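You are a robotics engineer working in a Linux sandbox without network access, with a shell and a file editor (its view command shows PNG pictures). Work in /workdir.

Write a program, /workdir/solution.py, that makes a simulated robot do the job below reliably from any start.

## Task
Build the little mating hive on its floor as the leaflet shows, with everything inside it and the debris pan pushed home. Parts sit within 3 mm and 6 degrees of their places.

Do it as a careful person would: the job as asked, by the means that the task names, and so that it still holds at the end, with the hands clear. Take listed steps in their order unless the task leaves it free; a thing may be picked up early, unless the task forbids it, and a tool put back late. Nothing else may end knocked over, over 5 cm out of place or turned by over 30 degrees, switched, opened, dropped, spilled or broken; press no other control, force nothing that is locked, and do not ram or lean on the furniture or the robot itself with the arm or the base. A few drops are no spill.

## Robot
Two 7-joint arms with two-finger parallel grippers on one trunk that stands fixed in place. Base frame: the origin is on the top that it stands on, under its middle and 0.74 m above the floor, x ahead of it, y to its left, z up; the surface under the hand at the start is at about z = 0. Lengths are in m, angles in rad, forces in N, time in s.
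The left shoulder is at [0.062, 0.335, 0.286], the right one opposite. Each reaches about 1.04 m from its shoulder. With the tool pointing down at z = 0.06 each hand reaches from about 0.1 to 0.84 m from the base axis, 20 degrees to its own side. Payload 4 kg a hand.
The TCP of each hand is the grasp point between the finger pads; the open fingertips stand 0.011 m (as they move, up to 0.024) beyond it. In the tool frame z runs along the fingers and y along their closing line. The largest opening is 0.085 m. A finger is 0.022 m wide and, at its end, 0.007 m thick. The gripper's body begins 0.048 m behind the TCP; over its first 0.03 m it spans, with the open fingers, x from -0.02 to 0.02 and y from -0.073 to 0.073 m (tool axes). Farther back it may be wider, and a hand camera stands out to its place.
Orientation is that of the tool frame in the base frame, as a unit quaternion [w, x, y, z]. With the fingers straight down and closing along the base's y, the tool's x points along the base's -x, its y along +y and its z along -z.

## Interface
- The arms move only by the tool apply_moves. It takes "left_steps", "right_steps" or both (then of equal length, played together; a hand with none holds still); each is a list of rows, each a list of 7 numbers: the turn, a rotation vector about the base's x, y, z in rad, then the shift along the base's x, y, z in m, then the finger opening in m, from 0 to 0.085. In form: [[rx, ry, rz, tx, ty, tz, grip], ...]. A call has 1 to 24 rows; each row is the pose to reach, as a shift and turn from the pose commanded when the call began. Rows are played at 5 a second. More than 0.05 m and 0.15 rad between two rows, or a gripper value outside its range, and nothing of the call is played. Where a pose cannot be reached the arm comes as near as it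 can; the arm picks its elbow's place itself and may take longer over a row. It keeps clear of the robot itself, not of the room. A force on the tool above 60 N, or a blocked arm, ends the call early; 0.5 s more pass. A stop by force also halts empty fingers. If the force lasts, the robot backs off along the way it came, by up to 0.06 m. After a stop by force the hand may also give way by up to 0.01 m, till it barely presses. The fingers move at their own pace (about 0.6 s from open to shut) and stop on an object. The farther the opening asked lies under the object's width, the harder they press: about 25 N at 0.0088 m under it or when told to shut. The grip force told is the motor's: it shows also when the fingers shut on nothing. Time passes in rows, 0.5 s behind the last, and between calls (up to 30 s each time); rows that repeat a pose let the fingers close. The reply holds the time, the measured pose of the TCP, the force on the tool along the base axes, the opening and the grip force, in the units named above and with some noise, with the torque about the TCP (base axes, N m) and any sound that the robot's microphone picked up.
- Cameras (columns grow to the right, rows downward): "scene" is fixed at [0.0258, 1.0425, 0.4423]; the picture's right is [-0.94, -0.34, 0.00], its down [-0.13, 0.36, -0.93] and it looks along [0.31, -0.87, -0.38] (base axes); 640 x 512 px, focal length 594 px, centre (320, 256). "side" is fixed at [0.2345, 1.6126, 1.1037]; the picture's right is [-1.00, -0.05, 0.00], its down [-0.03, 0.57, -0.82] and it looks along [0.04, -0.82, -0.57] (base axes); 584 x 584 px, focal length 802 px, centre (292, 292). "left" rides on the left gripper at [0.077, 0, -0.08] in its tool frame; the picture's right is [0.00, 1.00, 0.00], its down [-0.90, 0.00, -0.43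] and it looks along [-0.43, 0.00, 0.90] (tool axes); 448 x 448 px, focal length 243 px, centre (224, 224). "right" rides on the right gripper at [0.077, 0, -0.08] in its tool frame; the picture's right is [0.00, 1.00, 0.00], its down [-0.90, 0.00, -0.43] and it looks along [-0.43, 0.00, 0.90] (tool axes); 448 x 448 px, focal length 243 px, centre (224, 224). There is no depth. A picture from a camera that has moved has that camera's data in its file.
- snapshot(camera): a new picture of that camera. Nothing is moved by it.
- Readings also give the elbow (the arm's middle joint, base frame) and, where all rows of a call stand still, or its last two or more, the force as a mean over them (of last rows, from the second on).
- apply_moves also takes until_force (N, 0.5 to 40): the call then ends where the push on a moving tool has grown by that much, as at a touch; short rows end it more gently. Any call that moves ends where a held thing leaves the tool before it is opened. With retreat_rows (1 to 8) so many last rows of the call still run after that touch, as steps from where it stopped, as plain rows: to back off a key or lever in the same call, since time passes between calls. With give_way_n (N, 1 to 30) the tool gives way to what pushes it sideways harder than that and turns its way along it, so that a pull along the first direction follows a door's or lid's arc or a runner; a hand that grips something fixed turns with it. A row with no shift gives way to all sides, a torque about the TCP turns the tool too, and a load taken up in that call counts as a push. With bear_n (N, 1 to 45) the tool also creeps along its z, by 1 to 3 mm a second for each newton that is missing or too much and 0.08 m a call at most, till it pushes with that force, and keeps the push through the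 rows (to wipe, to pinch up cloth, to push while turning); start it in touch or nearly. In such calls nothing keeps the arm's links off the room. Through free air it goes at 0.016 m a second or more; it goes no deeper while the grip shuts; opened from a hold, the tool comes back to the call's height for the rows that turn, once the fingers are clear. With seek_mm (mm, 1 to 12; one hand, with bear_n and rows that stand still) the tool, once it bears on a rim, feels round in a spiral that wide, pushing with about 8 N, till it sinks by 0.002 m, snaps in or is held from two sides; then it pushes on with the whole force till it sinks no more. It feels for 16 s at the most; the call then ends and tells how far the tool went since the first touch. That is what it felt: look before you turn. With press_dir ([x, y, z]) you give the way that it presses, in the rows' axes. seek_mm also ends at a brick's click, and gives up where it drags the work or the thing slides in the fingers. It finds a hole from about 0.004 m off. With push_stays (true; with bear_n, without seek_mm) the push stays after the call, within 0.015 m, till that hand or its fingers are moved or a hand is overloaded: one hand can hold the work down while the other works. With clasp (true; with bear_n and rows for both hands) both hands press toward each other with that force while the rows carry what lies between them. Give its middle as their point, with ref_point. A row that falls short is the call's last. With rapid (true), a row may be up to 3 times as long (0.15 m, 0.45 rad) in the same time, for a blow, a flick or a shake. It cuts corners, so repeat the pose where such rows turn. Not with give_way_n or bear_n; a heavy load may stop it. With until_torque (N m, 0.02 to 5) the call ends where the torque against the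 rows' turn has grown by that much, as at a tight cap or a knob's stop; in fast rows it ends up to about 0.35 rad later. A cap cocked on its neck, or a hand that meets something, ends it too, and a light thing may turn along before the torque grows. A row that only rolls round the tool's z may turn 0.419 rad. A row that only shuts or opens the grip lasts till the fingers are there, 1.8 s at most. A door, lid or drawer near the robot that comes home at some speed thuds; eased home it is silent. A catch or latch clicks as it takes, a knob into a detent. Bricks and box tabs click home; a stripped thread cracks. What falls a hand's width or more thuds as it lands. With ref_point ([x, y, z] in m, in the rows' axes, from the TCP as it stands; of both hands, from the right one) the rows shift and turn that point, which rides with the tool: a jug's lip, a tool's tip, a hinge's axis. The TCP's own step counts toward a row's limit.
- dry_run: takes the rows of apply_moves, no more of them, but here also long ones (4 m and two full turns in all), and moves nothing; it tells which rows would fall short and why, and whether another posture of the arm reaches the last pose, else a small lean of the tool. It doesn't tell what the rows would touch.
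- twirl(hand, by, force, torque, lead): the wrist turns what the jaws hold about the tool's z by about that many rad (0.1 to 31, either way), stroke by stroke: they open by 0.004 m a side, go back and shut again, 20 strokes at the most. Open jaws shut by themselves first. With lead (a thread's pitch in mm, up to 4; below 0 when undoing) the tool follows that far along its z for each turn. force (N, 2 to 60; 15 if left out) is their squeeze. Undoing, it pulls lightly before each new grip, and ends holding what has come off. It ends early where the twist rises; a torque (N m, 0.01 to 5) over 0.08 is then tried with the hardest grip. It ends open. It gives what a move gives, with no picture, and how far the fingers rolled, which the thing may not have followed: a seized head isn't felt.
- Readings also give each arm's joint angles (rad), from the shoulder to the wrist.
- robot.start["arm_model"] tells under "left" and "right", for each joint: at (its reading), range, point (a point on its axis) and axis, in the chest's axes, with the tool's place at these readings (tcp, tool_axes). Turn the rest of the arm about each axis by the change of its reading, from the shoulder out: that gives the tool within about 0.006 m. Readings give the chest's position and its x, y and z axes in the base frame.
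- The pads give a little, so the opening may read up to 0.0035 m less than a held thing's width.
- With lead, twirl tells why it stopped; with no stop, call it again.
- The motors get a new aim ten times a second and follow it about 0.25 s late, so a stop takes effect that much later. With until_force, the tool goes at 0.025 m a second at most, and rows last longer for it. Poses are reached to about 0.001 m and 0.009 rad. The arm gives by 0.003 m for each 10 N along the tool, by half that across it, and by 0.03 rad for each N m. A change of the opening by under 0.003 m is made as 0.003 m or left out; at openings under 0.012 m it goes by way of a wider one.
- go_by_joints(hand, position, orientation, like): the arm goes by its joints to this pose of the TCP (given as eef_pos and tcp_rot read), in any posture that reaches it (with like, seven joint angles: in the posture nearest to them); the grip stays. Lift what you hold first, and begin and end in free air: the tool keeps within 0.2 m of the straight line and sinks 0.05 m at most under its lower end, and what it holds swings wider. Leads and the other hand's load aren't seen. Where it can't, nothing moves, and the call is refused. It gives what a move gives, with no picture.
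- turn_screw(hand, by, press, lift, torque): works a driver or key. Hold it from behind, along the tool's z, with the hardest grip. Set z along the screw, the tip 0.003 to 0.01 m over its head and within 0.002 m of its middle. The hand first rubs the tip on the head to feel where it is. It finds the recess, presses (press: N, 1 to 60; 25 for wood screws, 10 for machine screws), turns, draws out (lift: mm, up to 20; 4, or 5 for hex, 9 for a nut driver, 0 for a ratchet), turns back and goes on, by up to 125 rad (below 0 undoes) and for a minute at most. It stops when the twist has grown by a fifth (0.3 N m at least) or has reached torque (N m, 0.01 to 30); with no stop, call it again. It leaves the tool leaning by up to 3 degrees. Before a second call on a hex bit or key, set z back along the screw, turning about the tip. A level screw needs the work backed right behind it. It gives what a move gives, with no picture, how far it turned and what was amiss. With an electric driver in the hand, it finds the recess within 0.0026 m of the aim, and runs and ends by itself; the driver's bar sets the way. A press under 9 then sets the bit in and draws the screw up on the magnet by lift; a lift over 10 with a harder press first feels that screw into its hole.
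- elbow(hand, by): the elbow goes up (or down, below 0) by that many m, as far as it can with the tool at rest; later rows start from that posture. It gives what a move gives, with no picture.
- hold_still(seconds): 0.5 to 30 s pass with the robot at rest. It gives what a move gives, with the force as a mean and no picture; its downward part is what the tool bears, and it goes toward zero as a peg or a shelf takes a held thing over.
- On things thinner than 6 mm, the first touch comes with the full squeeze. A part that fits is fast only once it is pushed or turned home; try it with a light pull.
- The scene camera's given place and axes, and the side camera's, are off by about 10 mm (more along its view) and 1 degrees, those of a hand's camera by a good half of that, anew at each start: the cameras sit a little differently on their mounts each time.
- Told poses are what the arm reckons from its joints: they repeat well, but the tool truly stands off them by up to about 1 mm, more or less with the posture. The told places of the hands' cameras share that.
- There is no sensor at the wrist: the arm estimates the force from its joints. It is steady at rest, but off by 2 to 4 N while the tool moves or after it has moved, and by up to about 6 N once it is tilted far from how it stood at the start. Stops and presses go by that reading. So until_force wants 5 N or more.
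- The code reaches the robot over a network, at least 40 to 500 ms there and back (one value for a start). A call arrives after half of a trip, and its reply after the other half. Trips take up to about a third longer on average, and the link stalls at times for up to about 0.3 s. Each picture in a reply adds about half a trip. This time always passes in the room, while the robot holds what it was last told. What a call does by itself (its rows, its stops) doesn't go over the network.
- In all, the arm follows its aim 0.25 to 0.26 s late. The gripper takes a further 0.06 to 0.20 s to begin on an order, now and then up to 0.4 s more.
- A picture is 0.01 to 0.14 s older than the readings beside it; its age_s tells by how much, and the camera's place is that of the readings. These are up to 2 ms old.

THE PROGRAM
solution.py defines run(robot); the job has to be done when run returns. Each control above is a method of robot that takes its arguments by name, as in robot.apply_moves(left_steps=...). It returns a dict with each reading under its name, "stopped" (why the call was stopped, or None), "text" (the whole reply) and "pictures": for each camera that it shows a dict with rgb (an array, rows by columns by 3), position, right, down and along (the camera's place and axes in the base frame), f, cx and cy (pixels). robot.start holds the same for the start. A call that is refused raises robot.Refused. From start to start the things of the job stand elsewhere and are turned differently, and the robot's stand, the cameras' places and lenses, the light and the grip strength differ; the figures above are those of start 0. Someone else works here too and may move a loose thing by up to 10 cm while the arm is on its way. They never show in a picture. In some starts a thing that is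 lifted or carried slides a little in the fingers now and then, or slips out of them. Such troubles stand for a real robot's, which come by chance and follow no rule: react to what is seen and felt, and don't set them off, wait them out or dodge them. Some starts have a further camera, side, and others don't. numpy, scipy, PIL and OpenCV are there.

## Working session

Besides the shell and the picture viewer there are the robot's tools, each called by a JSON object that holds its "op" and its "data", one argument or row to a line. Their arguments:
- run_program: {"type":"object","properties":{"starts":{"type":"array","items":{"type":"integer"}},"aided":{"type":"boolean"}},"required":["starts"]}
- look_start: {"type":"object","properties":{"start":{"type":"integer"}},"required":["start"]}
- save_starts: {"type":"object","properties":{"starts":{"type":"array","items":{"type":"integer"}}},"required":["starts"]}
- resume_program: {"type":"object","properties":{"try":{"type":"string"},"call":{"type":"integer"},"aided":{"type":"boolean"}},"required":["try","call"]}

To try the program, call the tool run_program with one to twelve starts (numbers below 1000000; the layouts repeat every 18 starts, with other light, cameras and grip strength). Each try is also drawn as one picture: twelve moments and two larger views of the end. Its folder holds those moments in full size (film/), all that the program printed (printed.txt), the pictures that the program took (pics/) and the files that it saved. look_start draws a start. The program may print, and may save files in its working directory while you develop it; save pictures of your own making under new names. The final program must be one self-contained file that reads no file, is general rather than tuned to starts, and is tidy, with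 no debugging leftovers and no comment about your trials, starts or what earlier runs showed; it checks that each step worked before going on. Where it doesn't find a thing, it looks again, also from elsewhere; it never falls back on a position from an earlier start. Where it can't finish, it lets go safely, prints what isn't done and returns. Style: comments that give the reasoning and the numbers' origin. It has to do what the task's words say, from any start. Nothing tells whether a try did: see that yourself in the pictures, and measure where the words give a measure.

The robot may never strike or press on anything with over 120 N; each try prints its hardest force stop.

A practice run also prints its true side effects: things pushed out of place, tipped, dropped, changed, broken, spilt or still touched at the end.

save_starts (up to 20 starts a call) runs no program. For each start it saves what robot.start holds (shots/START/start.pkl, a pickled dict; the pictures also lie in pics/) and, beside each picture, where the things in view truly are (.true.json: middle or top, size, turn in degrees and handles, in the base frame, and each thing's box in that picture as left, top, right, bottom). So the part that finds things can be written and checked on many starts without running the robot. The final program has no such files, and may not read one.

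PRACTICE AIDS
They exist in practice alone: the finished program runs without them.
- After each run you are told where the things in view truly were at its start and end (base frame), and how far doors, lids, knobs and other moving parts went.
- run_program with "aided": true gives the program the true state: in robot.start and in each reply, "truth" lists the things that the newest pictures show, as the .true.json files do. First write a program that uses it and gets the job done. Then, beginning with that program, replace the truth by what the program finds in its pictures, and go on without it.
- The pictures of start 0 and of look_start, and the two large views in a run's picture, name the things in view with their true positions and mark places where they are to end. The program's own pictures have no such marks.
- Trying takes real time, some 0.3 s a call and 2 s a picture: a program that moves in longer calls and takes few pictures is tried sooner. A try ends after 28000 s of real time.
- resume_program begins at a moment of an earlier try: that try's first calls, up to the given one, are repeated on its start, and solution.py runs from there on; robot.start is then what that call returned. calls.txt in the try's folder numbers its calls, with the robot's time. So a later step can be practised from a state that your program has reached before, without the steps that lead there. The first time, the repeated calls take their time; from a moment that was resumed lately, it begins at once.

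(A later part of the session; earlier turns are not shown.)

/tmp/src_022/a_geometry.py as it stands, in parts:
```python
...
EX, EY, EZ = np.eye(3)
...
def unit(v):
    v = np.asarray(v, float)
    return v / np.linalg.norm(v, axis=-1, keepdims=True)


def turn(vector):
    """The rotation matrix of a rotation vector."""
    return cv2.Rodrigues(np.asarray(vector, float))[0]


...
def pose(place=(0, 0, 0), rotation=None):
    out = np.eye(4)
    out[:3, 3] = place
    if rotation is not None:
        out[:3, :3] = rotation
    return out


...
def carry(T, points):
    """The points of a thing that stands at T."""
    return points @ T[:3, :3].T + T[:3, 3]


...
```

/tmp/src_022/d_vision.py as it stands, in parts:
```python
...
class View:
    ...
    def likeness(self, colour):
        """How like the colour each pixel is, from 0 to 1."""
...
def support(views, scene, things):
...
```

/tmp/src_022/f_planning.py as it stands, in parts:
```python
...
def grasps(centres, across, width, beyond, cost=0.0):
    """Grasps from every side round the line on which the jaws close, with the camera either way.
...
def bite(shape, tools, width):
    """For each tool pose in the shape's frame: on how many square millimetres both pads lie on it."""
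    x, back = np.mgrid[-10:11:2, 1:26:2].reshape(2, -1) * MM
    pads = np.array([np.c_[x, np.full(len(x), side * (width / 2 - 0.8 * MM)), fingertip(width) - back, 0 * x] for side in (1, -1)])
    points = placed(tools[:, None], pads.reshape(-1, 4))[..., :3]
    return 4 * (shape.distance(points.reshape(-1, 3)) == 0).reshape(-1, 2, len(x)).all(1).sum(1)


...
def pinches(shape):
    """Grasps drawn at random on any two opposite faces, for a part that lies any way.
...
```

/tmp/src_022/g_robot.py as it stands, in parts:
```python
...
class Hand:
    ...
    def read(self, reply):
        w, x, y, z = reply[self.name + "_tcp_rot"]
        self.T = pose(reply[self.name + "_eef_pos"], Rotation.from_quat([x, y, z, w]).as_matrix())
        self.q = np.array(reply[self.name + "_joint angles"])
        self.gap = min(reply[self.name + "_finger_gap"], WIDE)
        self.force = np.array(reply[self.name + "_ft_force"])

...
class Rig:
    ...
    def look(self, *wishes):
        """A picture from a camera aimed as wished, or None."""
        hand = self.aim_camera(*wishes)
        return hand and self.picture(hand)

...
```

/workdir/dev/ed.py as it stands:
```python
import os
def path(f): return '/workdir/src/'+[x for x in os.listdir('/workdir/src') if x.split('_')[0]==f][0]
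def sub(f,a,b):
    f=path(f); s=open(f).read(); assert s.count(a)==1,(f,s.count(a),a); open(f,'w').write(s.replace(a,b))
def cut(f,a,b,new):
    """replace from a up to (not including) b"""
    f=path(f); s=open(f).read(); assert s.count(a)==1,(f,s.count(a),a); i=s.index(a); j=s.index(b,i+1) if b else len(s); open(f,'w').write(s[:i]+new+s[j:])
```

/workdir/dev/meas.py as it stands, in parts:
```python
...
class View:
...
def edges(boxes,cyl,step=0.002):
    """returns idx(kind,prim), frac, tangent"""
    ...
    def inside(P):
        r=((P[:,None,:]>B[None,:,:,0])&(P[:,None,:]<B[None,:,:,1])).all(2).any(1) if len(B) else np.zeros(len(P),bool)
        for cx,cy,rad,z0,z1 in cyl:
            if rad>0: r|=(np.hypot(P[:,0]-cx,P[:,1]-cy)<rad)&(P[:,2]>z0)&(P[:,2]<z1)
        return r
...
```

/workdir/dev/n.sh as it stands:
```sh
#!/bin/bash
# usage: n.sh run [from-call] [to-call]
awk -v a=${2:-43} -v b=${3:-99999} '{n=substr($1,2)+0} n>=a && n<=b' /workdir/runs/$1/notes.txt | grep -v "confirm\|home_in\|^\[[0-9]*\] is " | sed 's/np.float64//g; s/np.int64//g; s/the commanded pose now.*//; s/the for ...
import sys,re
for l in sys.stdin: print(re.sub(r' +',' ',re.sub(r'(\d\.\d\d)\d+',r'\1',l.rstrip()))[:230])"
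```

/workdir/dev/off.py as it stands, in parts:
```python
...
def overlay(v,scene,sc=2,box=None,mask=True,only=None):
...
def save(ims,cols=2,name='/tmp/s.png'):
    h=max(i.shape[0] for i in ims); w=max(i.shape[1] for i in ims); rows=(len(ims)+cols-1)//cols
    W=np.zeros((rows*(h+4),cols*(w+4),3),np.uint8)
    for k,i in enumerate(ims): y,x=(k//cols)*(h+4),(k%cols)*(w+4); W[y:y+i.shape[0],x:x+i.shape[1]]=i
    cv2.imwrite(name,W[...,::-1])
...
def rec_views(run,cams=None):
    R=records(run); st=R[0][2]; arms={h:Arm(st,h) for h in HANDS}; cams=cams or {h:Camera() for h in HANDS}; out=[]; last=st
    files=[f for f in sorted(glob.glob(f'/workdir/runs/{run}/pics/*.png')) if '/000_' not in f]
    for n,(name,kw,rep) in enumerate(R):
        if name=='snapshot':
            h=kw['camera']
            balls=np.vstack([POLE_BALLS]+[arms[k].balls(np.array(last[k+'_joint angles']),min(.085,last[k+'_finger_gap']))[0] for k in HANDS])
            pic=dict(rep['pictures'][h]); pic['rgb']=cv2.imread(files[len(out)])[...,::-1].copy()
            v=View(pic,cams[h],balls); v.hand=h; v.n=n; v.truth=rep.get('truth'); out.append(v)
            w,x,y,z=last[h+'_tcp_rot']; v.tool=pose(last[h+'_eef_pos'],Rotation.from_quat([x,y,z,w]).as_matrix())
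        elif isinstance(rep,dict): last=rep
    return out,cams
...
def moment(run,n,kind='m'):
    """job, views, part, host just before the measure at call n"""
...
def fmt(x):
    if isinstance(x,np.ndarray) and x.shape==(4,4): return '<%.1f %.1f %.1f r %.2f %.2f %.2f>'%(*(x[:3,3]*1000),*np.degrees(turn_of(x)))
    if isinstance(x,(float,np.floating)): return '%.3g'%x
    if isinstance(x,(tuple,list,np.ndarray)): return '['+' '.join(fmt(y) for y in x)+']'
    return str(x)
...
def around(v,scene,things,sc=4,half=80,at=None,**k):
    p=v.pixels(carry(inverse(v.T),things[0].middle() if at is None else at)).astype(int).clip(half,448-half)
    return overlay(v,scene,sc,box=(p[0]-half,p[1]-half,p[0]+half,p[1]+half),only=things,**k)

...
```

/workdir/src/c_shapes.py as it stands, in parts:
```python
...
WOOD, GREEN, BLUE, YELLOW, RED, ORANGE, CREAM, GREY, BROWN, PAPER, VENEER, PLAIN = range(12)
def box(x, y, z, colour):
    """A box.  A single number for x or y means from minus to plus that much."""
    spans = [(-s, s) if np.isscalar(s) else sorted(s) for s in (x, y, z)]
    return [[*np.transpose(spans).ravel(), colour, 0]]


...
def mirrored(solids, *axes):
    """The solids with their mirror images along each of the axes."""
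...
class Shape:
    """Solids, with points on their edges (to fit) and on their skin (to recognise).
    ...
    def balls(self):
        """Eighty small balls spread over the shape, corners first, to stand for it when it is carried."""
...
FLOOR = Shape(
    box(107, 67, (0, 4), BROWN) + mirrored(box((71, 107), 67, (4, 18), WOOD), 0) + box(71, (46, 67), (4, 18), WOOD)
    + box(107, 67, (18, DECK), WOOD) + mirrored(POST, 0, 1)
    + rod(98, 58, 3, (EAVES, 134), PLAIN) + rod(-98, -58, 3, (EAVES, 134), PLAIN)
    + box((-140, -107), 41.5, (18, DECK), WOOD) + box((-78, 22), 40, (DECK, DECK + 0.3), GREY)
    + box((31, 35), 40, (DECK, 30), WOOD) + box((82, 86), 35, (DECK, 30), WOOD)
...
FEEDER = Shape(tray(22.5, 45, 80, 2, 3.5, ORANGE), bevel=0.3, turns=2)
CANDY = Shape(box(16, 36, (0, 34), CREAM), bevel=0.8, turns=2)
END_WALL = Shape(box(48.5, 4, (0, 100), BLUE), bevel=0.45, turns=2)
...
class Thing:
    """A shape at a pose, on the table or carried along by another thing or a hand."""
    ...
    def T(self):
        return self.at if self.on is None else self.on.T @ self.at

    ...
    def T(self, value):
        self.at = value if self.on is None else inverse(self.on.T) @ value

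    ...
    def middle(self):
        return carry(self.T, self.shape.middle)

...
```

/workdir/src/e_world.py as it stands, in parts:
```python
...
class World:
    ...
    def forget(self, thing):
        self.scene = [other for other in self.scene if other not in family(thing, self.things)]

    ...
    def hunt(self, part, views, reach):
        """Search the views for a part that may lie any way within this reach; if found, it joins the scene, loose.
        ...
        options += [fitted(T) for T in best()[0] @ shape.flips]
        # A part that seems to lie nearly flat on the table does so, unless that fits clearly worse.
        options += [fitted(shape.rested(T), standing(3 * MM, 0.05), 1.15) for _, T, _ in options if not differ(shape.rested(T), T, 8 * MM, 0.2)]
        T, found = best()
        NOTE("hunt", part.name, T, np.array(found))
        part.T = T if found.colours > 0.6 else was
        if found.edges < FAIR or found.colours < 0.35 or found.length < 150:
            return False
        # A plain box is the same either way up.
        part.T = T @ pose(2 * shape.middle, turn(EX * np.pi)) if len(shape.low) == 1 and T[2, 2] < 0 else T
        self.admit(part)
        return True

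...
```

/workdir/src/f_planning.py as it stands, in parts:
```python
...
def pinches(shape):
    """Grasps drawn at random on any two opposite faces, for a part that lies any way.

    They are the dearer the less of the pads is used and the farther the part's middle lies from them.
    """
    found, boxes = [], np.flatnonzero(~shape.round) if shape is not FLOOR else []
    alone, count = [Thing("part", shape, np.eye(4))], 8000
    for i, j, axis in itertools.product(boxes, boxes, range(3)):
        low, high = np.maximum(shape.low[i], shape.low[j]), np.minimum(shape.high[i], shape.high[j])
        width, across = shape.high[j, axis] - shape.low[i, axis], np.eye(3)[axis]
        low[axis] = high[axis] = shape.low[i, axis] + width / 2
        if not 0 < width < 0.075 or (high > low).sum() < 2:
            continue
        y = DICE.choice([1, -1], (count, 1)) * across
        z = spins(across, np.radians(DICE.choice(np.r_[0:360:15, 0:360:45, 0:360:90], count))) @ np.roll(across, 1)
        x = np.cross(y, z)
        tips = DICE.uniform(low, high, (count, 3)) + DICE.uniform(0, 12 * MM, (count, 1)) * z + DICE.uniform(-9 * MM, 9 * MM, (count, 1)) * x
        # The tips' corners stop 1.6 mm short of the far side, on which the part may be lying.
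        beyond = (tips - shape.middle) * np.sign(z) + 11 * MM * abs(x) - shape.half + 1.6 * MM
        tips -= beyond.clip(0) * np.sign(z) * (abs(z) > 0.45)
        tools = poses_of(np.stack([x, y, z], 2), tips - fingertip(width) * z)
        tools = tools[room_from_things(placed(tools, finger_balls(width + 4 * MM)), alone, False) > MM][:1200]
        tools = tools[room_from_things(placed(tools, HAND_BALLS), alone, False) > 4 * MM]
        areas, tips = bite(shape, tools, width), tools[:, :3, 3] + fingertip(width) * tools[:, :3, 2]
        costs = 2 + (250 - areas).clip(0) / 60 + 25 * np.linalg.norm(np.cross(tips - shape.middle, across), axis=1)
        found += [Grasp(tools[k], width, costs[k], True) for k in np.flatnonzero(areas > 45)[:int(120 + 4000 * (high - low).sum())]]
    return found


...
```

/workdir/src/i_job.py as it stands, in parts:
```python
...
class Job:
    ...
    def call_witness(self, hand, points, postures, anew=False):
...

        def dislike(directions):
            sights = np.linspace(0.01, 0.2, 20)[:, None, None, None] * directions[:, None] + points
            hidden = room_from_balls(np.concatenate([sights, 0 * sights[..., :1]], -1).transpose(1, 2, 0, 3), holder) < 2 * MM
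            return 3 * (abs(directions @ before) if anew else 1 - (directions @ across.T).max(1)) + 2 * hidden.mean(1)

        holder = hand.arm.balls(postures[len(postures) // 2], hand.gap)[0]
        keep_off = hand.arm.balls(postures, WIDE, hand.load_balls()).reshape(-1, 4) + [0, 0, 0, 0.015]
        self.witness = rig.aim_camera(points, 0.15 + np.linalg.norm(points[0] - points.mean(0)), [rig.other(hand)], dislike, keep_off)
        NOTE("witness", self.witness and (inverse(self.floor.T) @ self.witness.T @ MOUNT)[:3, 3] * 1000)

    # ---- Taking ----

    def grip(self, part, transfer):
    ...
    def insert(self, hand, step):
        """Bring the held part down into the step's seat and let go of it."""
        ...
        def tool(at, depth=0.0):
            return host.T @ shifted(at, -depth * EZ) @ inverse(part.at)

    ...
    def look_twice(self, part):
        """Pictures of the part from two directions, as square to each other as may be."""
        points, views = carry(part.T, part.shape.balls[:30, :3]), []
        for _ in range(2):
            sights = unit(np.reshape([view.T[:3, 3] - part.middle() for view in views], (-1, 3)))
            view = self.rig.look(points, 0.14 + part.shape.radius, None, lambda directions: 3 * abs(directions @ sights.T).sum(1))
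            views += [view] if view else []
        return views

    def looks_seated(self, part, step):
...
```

View /tmp/s.png

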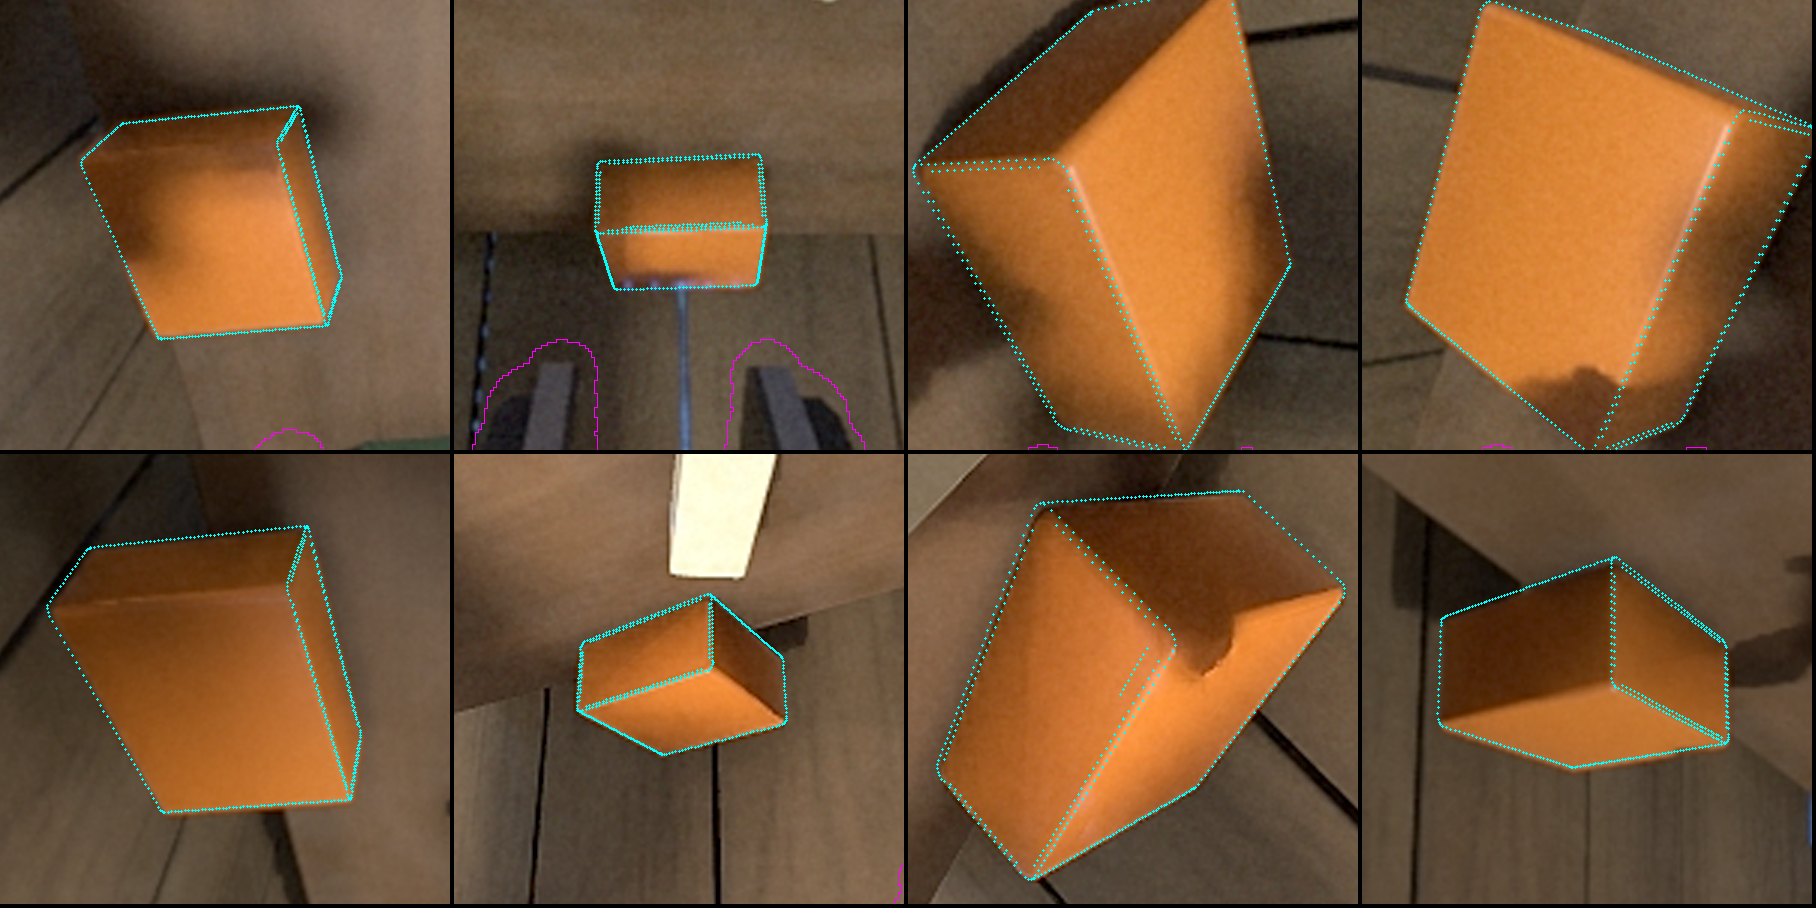

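```bash
cd /workdir; for s in 0 1 6; do dev/n.sh 022_start$s | grep -E "hunt feeder|truth.*feeder" | cut -c1-150; done; cat > /tmp/a.py <<'E'
exec(open('/workdir/dev/off.py').read())
import re
ims=[]
for run in '022_start0','022_start1','022_start6':
    n=[int(re.match(r'\[(\d+)',l)[1]) for l in open(f'/workdir/runs/{run}/notes.txt') if 'hunt feeder' in l][-1]
    job,V,part,_=moment(run,n,'h'); W=job.world
    ims+=[around(v,W.scene,[W.leaflet],3,75,at=part.middle()) for v in V]
save(ims,4)
E
python3 /tmp/a.py 2>&1 | tail -40
```

```text
[101] hunt feeder <517.5 -351.2 22.3 yaw 103.90 tilt 89.95> [ 0.84 0.84 0.92 2010. ]
[107] hunt feeder <517.1 -350.8 22.4 yaw 91.28 tilt 89.95> [ 0.83 0.83 0.83 2642. ]
[107] truth [('feeder', [0.51, -0.39, 0.02], 90.0, 90)] mine [ 0.51 -0.39 0.02]
[77] hunt feeder <357.1 -149.6 -0.0 yaw -4.61 tilt 0.06> [ 0.84 0.84 0.85 2168. ]
[86] hunt feeder <357.2 -148.4 -0.0 yaw 175.24 tilt 0.09> [ 0.81 0.81 0.79 2966. ]
[86] truth [('feeder', [0.35, -0.14, 0.04], -5.0, 0)] mine [ 0.35 -0.14 0.03]
[102] hunt feeder <117.7 -197.9 -0.1 yaw 105.12 tilt 0.02> [ 0.86 0.86 0.95 2314. ]
[108] hunt feeder <117.7 -197.3 -0.1 yaw 105.12 tilt 0.04> [ 0.88 0.88 0.95 3088. ]
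[108] truth [('feeder', [0.11, -0.19, 0.04], 105.0, 0)] mine [ 0.11 -0.19 0.03]
```

View /tmp/s.png

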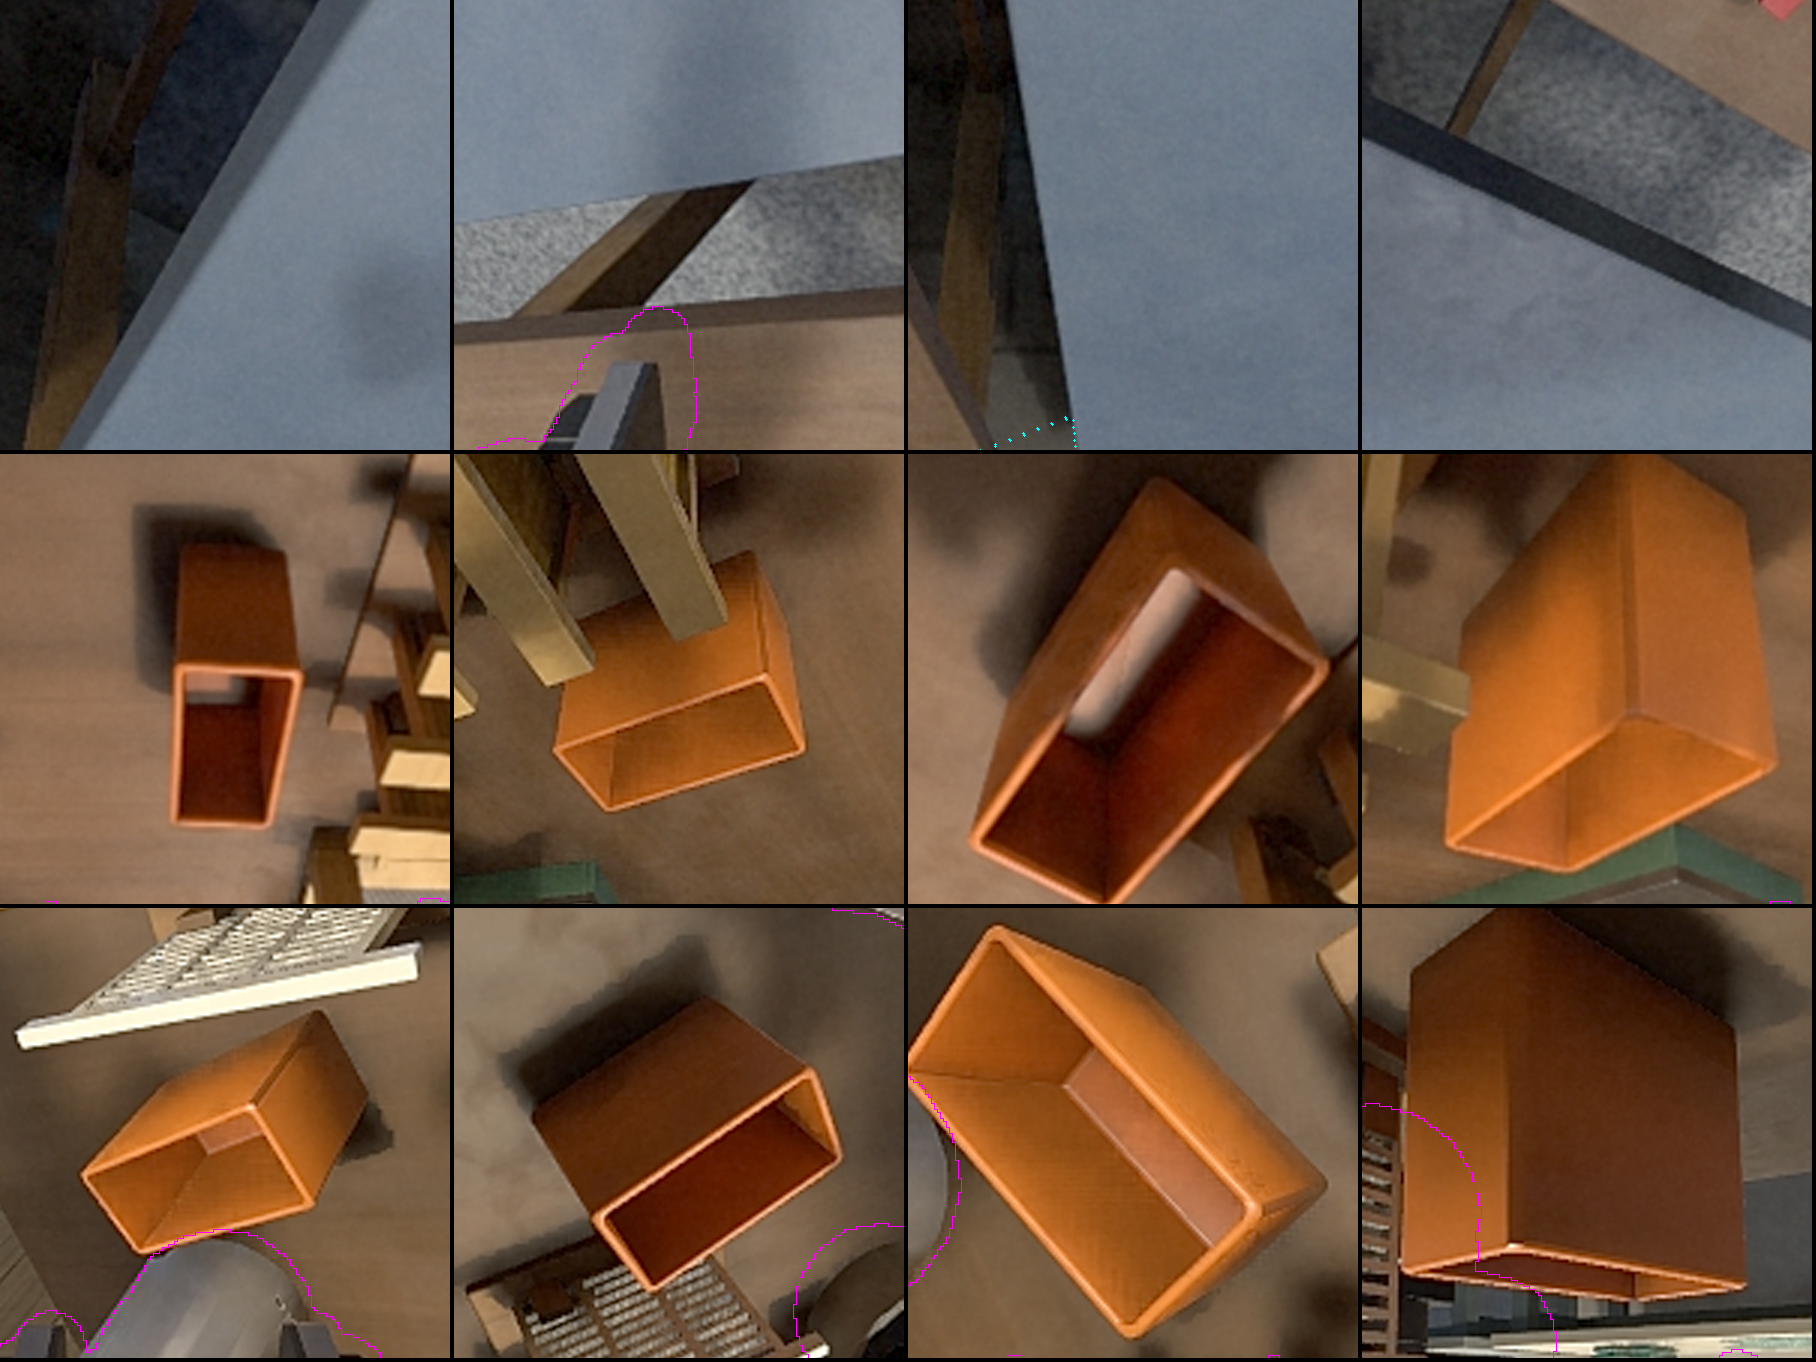

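```bash
cd /workdir; sed -i "s#sorted(glob.glob(f'/workdir/runs/{run}/pics/\*.png'))#sorted(glob.glob(f'/workdir/runs/{run}/pics/*.png'),key=lambda f:int(f.split('/')[-1].split('_')[0]))#g" dev/off.py; python3 - <<'E'
import sys; sys.path.insert(0,'dev')
from ed import *
sub('c','''CANDY = Shape(''','''# The feeder again, with no edges but the hollow ones inside it.
LINING = Shape(box(22.5, 45, (0, 2), ORANGE) + mirrored(box((20.5, 22.5), 45, (2, 80), ORANGE), 0) + mirrored(box(20.5, (43, 45), (2, 80), ORANGE), 1))
LINING.edges = LINING.edges[~LINING.edges[:, 6:9].any(1)]
CANDY = Shape(''')
E
cat > /tmp/a.py <<'E'
exec(open('/workdir/dev/off.py').read())
import re
ims=[]
for run in '022_start0','022_start2','022_start17','022_start1','022_start6':
  for n in [int(re.match(r'\[(\d+)',l)[1]) for l in open(f'/workdir/runs/{run}/notes.txt') if 'hunt feeder' in l]:
    job,V,part,_=moment(run,n,'h'); W=job.world; W.hunt(part,V,0.2); W.forget(part); T=part.T; o=[]
    for X in T,T@pose(2*FEEDER.middle,turn(EX*np.pi)):
        l=Thing('l',LINING,X); s=support(V,W.scene+[l],[l]); o.append((X[:3,2].round(1),s.edges,s.length))
    print(run,n,fmt(o),flush=True)
E
python3 /tmp/a.py 2>&1 | tail -40
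```

```text
022_start0 101 [[[-0.2 -1 0] 0.179 12] [[0.2 1 -0] 0 36]]
022_start0 107 [[[-0.2 -1 0] 0.255 44] [[0.2 1 -0] 0 14]]
022_start2 219 [[[-0.1 1 -0] 0.177 220] [[0.1 -1 0] 0 0]]
022_start2 226 [[[-0.1 1 -0] 0.0777 266] [[0.1 -1 0] 0 0]]
022_start17 82 [[[-0.1 1 -0] 0 68] [[0.1 -1 0] 0 0]]
022_start17 88 [[[-0.1 1 -0] 0.00923 206] [[0.1 -1 0] 0 0]]
022_start1 77 [[[-0 0 1] 0.405 398] [[0 -0 -1] 0.161 62]]
022_start1 86 [[[-0 0 1] 0.412 524] [[0 -0 -1] 0.161 62]]
022_start6 102 [[[0 0 1] 0.601 310] [[-0 -0 -1] 0 0]]
022_start6 108 [[[0 -0 1] 0.679 342] [[-0 0 -1] 0 0]]
```

```bash
cd /workdir; python3 - <<'E'
import sys; sys.path.insert(0,'dev')
from ed import *
sub('e','''        # A plain box is the same either way up.
        part.T = T @ pose(2 * shape.middle, turn(EX * np.pi)) if len(shape.low) == 1 and T[2, 2] < 0 else T
''','''        # A plain box is the same either way up.  The feeder's open end is told from its
        # bottom by the corners inside, of which 0.4 and more show where they are and under 0.2 where not.
        ways = T, T @ pose(2 * shape.middle, turn(EX * np.pi))
        if shape is FEEDER:
            insides = [support(views, self.scene + [lining], [lining]) for lining in (Thing("lining", LINING, way) for way in ways)]
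            T = ways[np.argmax([(inside.edges - 0.25) * inside.length for inside in insides])]
        part.T = max(ways, key=lambda way: way[2, 2]) if len(shape.low) == 1 else T
''')
sub('i','''        points, views = carry(part.T, part.shape.balls[:30, :3]), []
        for _ in range(2):
            sights = unit(np.reshape([view.T[:3, 3] - part.middle() for view in views], (-1, 3)))
            view = self.rig.look(points, 0.14 + part.shape.radius, None, lambda directions: 3 * abs(directions @ sights.T).sum(1))
            views += [view] if view else []
        return views
''','''        def dislike(directions):
            if views:
                return 3 * abs(directions @ unit(views[0].T[:3, 3] - part.middle()))
            # The feeder is looked at end on, to see which end is open.
            return 8 * (1 - abs(directions @ part.T[:3, 2])) * (part.shape is FEEDER)

        views = []
        for _ in range(2):
            view = self.rig.look(carry(part.T, part.shape.balls[:30, :3]), 0.14 + part.shape.radius, None, dislike)
            views += [view] if view else []
        return views
''')
sub('f','''    found, boxes = [], np.flatnonzero(~shape.round) if shape is not FLOOR else []
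''','''    boxes = np.flatnonzero(~shape.round) if shape is not FLOOR else []
    # On its broad side the feeder just fits between the jaws, from bottom to rim.
    found = grasps([(14, 0, 40), (-14, 0, 40)], EZ, 80, [12], 4.0) if shape is FEEDER else []
    found = [grasp for grasp in found if grasp.tool[0, 2] * grasp.tool[0, 3] < -0.8 * abs(grasp.tool[0, 3])]
''')
E
python3 - <<'E'
exec(open('/workdir/dev/off.py').read())
for g in pinches(FEEDER):
    if g.width>.07: print(fmt(g.tool[:3,3]*1000),fmt(g.tool[:3,2]),g.cost,bite(FEEDER,g.tool[None],g.width))
E
dev/n.sh 022_start0 150 420 | grep -E "DROP|hunt|truth|TROUBLE" | cut -c1-170 | head -20; dev/n.sh 022_start1 | grep -E "DROP candy|hunt candy|truth.*candy" | cut -c1-170
```

```text
[14.8 -0.581 40] [-0.809 0.588 0] 4.0 [48]
[14.8 0.581 40] [-0.809 -0.588 0] 4.0 [48]
[14.9 -0.402 40] [-0.914 0.407 0] 4.0 [48]
[14.9 0.402 40] [-0.914 -0.407 0] 4.0 [48]
[15 -0.206 40] [-0.978 0.208 0] 4.0 [44]
[15 0.206 40] [-0.978 -0.208 0] 4.0 [44]
[15 -1.21e-16 40] [-1 1.22e-16 0] 4.0 [44]
[15 1.21e-16 40] [-1 -1.22e-16 0] 4.0 [44]
[15 0.206 40] [-0.978 -0.208 0] 4.0 [44]
[15 -0.206 40] [-0.978 0.208 0] 4.0 [44]
[14.9 0.402 40] [-0.914 -0.407 0] 4.0 [48]
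[14.9 -0.402 40] [-0.914 0.407 0] 4.0 [48]
[14.8 0.581 40] [-0.809 -0.588 0] 4.0 [48]
[14.8 -0.581 40] [-0.809 0.588 0] 4.0 [48]
[-15 0 40] [1 0 0] 4.5 [44]
[-15 0 40] [1 0 0] 4.5 [44]
[-15 -0.206 40] [0.978 0.208 0] 4.5 [44]
[-15 0.206 40] [0.978 -0.208 0] 4.5 [44]
[-14.9 -0.402 40] [0.914 0.407 0] 4.5 [48]
[-14.9 0.402 40] [0.914 -0.407 0] 4.5 [48]
[-14.8 -0.581 40] [0.809 0.588 0] 4.5 [48]
[-14.8 0.581 40] [0.809 -0.588 0] 4.5 [48]
[-14.8 0.581 40] [0.809 -0.588 0] 4.5 [48]
[-14.8 -0.581 40] [0.809 0.588 0] 4.5 [48]
[-14.9 0.402 40] [0.914 -0.407 0] 4.5 [48]
[-14.9 -0.402 40] [0.914 0.407 0] 4.5 [48]
[-15 0.206 40] [0.978 -0.208 0] 4.5 [44]
[-15 -0.206 40] [0.978 0.208 0] 4.5 [44]
[193] DROP candy <185.6 -387.7 84.5 yaw -61.92 tilt 0.99>
[195] TROUBLE dropped on purpose
[211] hunt candy <124.7 -540.8 171.6 yaw 27.70 tilt 72.23> [ 0.05 0.05 0.96 962. ]
[214] hunt candy <138.5 -519.8 162.9 yaw -63.54 tilt 84.95> [ 0.11 0.11 0.96 1164. ]
[219] hunt candy <183.5 -476.5 36.1 yaw -70.53 tilt 85.11> [ 0.06 0.06 0.96 1680. ]
[222] hunt candy <188.3 -476.9 55.3 yaw -81.36 tilt 83.73> [ 0.06 0.06 0.96 1646. ]
[225] hunt candy <194.0 -622.2 132.4 yaw 20.60 tilt 10.77> [ 0.11 0.11 0.96 1438. ]
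[230] hunt candy <178.9 -630.0 91.7 yaw 179.65 tilt 8.59> [ 0.18 0.18 0.97 1388. ]
[235] hunt candy <244.5 -521.6 118.9 yaw 48.88 tilt 76.60> [ 0.04 0.04 0.96 1366. ]
[241] hunt candy <396.6 -620.7 192.8 yaw 10.46 tilt 14.55> [ 0.24 0.24 0.90 1000. ]
[241] truth [('bee candy', [0.18, -0.38, 0.01], 120.0, 0)] mine [ 0.18 -0.38 0.01 ]
[302] DROP end wall <271.5 252.2 158.6 yaw -85.21 tilt 0.37>
[304] TROUBLE dropped on purpose
[316] hunt end wall <286.0 238.9 -1.5 yaw 111.57 tilt 8.57> [ 0.45 0.45 0.80 648. ]
[319] hunt end wall <252.4 506.6 152.6 yaw 90.50 tilt 88.15> [ 0.48 0.48 0.75 650. ]
[322] hunt end wall <190.1 689.2 32.2 yaw -10.73 tilt 24.96> [ 0.12 0.12 0.85 826. ]
[325] hunt end wall <310.6 836.4 55.4 yaw -5.06 tilt 61.47> [ 0.16 0.16 0.70 862. ]
[328] hunt end wall <270.9 821.9 1.6 yaw 89.91 tilt 89.97> [ 0.27 0.27 0.80 1204. ]
[332] hunt end wall <347.0 765.3 8.2 yaw 170.04 tilt 59.79> [ 0.24 0.24 0.76 1496. ]
[335] hunt end wall <374.3 773.3 -2.0 yaw -0.07 tilt 58.12> [ 0.33 0.33 0.84 1812. ]
[151] DROP candy <101.0 -99.5 157.8 yaw -12.08 tilt 0.19>
[167] hunt candy <78.1 -84.7 78.5 yaw 171.67 tilt 10.84> [ 0.14 0.14 0.98 1008. ]
[170] hunt candy <81.3 -153.9 66.3 yaw 83.05 tilt 10.16> [ 0.10 0.10 0.96 1316. ]
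[175] hunt candy <54.4 -125.3 83.6 yaw 87.87 tilt 8.31> [ 0.13 0.13 0.95 1680. ]
[178] hunt candy <65.1 -127.9 34.0 yaw 173.58 tilt 0.01> [ 0.15 0.15 0.98 1618. ]
[182] hunt candy <70.2 -110.4 35.1 yaw -130.30 tilt 82.85> [ 0.16 0.16 0.95 1592. ]
[185] hunt candy <75.5 -167.8 20.9 yaw -104.05 tilt 89.84> [ 0.15 0.15 0.97 1540. ]
[190] hunt candy <95.9 -178.7 26.4 yaw 6.97 tilt 85.58> [ 0.12 0.12 0.97 1472. ]
[190] hunt candy <-86.0 -262.3 11.8 yaw 0.40 tilt 84.38> [ 0.29 0.29 0.95 1564. ]
[190] truth [('bee candy', [0.10, -0.09, 0.01], 173.0, 0)] mine [ 0.09 -0.09 0.01]
```

```bash
cd /workdir; cat > /tmp/a.py <<'E'
exec(open('/workdir/dev/off.py').read())
ims=[]
for run,n in ('022_start0',211),('022_start1',167):
    job,V,part,_=moment(run,n,'h'); W=job.world
    ims+=[overlay(v,W.scene,1,only=[W.leaflet]) for v in V[:2]]
    for v in V[:2]: ims.append((np.dstack([v.likeness(CREAM),v.likeness(VENEER),0*v.faint])*255).astype(np.uint8))
job,V,part,_=moment('022_start0',316,'h'); W=job.world
ims+=[overlay(v,W.scene,1,only=[W.leaflet]) for v in V[:3]]
job,V,part,_=moment('022_start0',319,'h'); W=job.world
ims+=[overlay(v,W.scene,1,only=[W.leaflet]) for v in V[3:4]]
save(ims,4)
E
python3 /tmp/a.py 2>&1 | tail -40; cat /tmp/h.py
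```

```text
exec(open('/workdir/dev/off.py').read())
NAMES={v[0]:k for k,v in SH.items()}
ims=[]; last=[]
def NOTE(*a):
    if a[0]=='hunt': last[:]=a
for k,(run,n) in enumerate(drops()):
    if k not in eval(sys.argv[1]): continue
    job,V,part,_=moment(run,n,'d'); W=job.world; W.scene=[t for t in W.scene if t.name!='junk']; t0=time.time()
    ok=W.hunt(part,V,.25); part.T=last[2]
    tr=[t for v in V for t in v.truth if t['name']==NAMES[part.shape]]; tr=min(tr,key=lambda t:math.dist(t['centre'],part.middle())) if tr else None
    print(k,part.name,ok,'%.0fs'%(time.time()-t0),fmt(last[3]),tr and 'err %.1f tilt %s %d'%(1000*math.dist(tr['centre'],part.middle()),tr['tilt'],round(np.degrees(np.arccos(part.T[2,2].clip(-1,1))))),flush=True)
    if len(sys.argv)>2:
      for v in sorted(V,key=lambda v:-v.worth([part]))[:3]: ims.append(around(v,W.scene+[part],[part],2,60 if part.shape.radius<.05 else 130,mask=False)); ims[-1]=cv2.resize(ims[-1],(300,300),interpolation=cv2.INTER_AREA)
if ims: save(ims,6,sys.argv[2])
```

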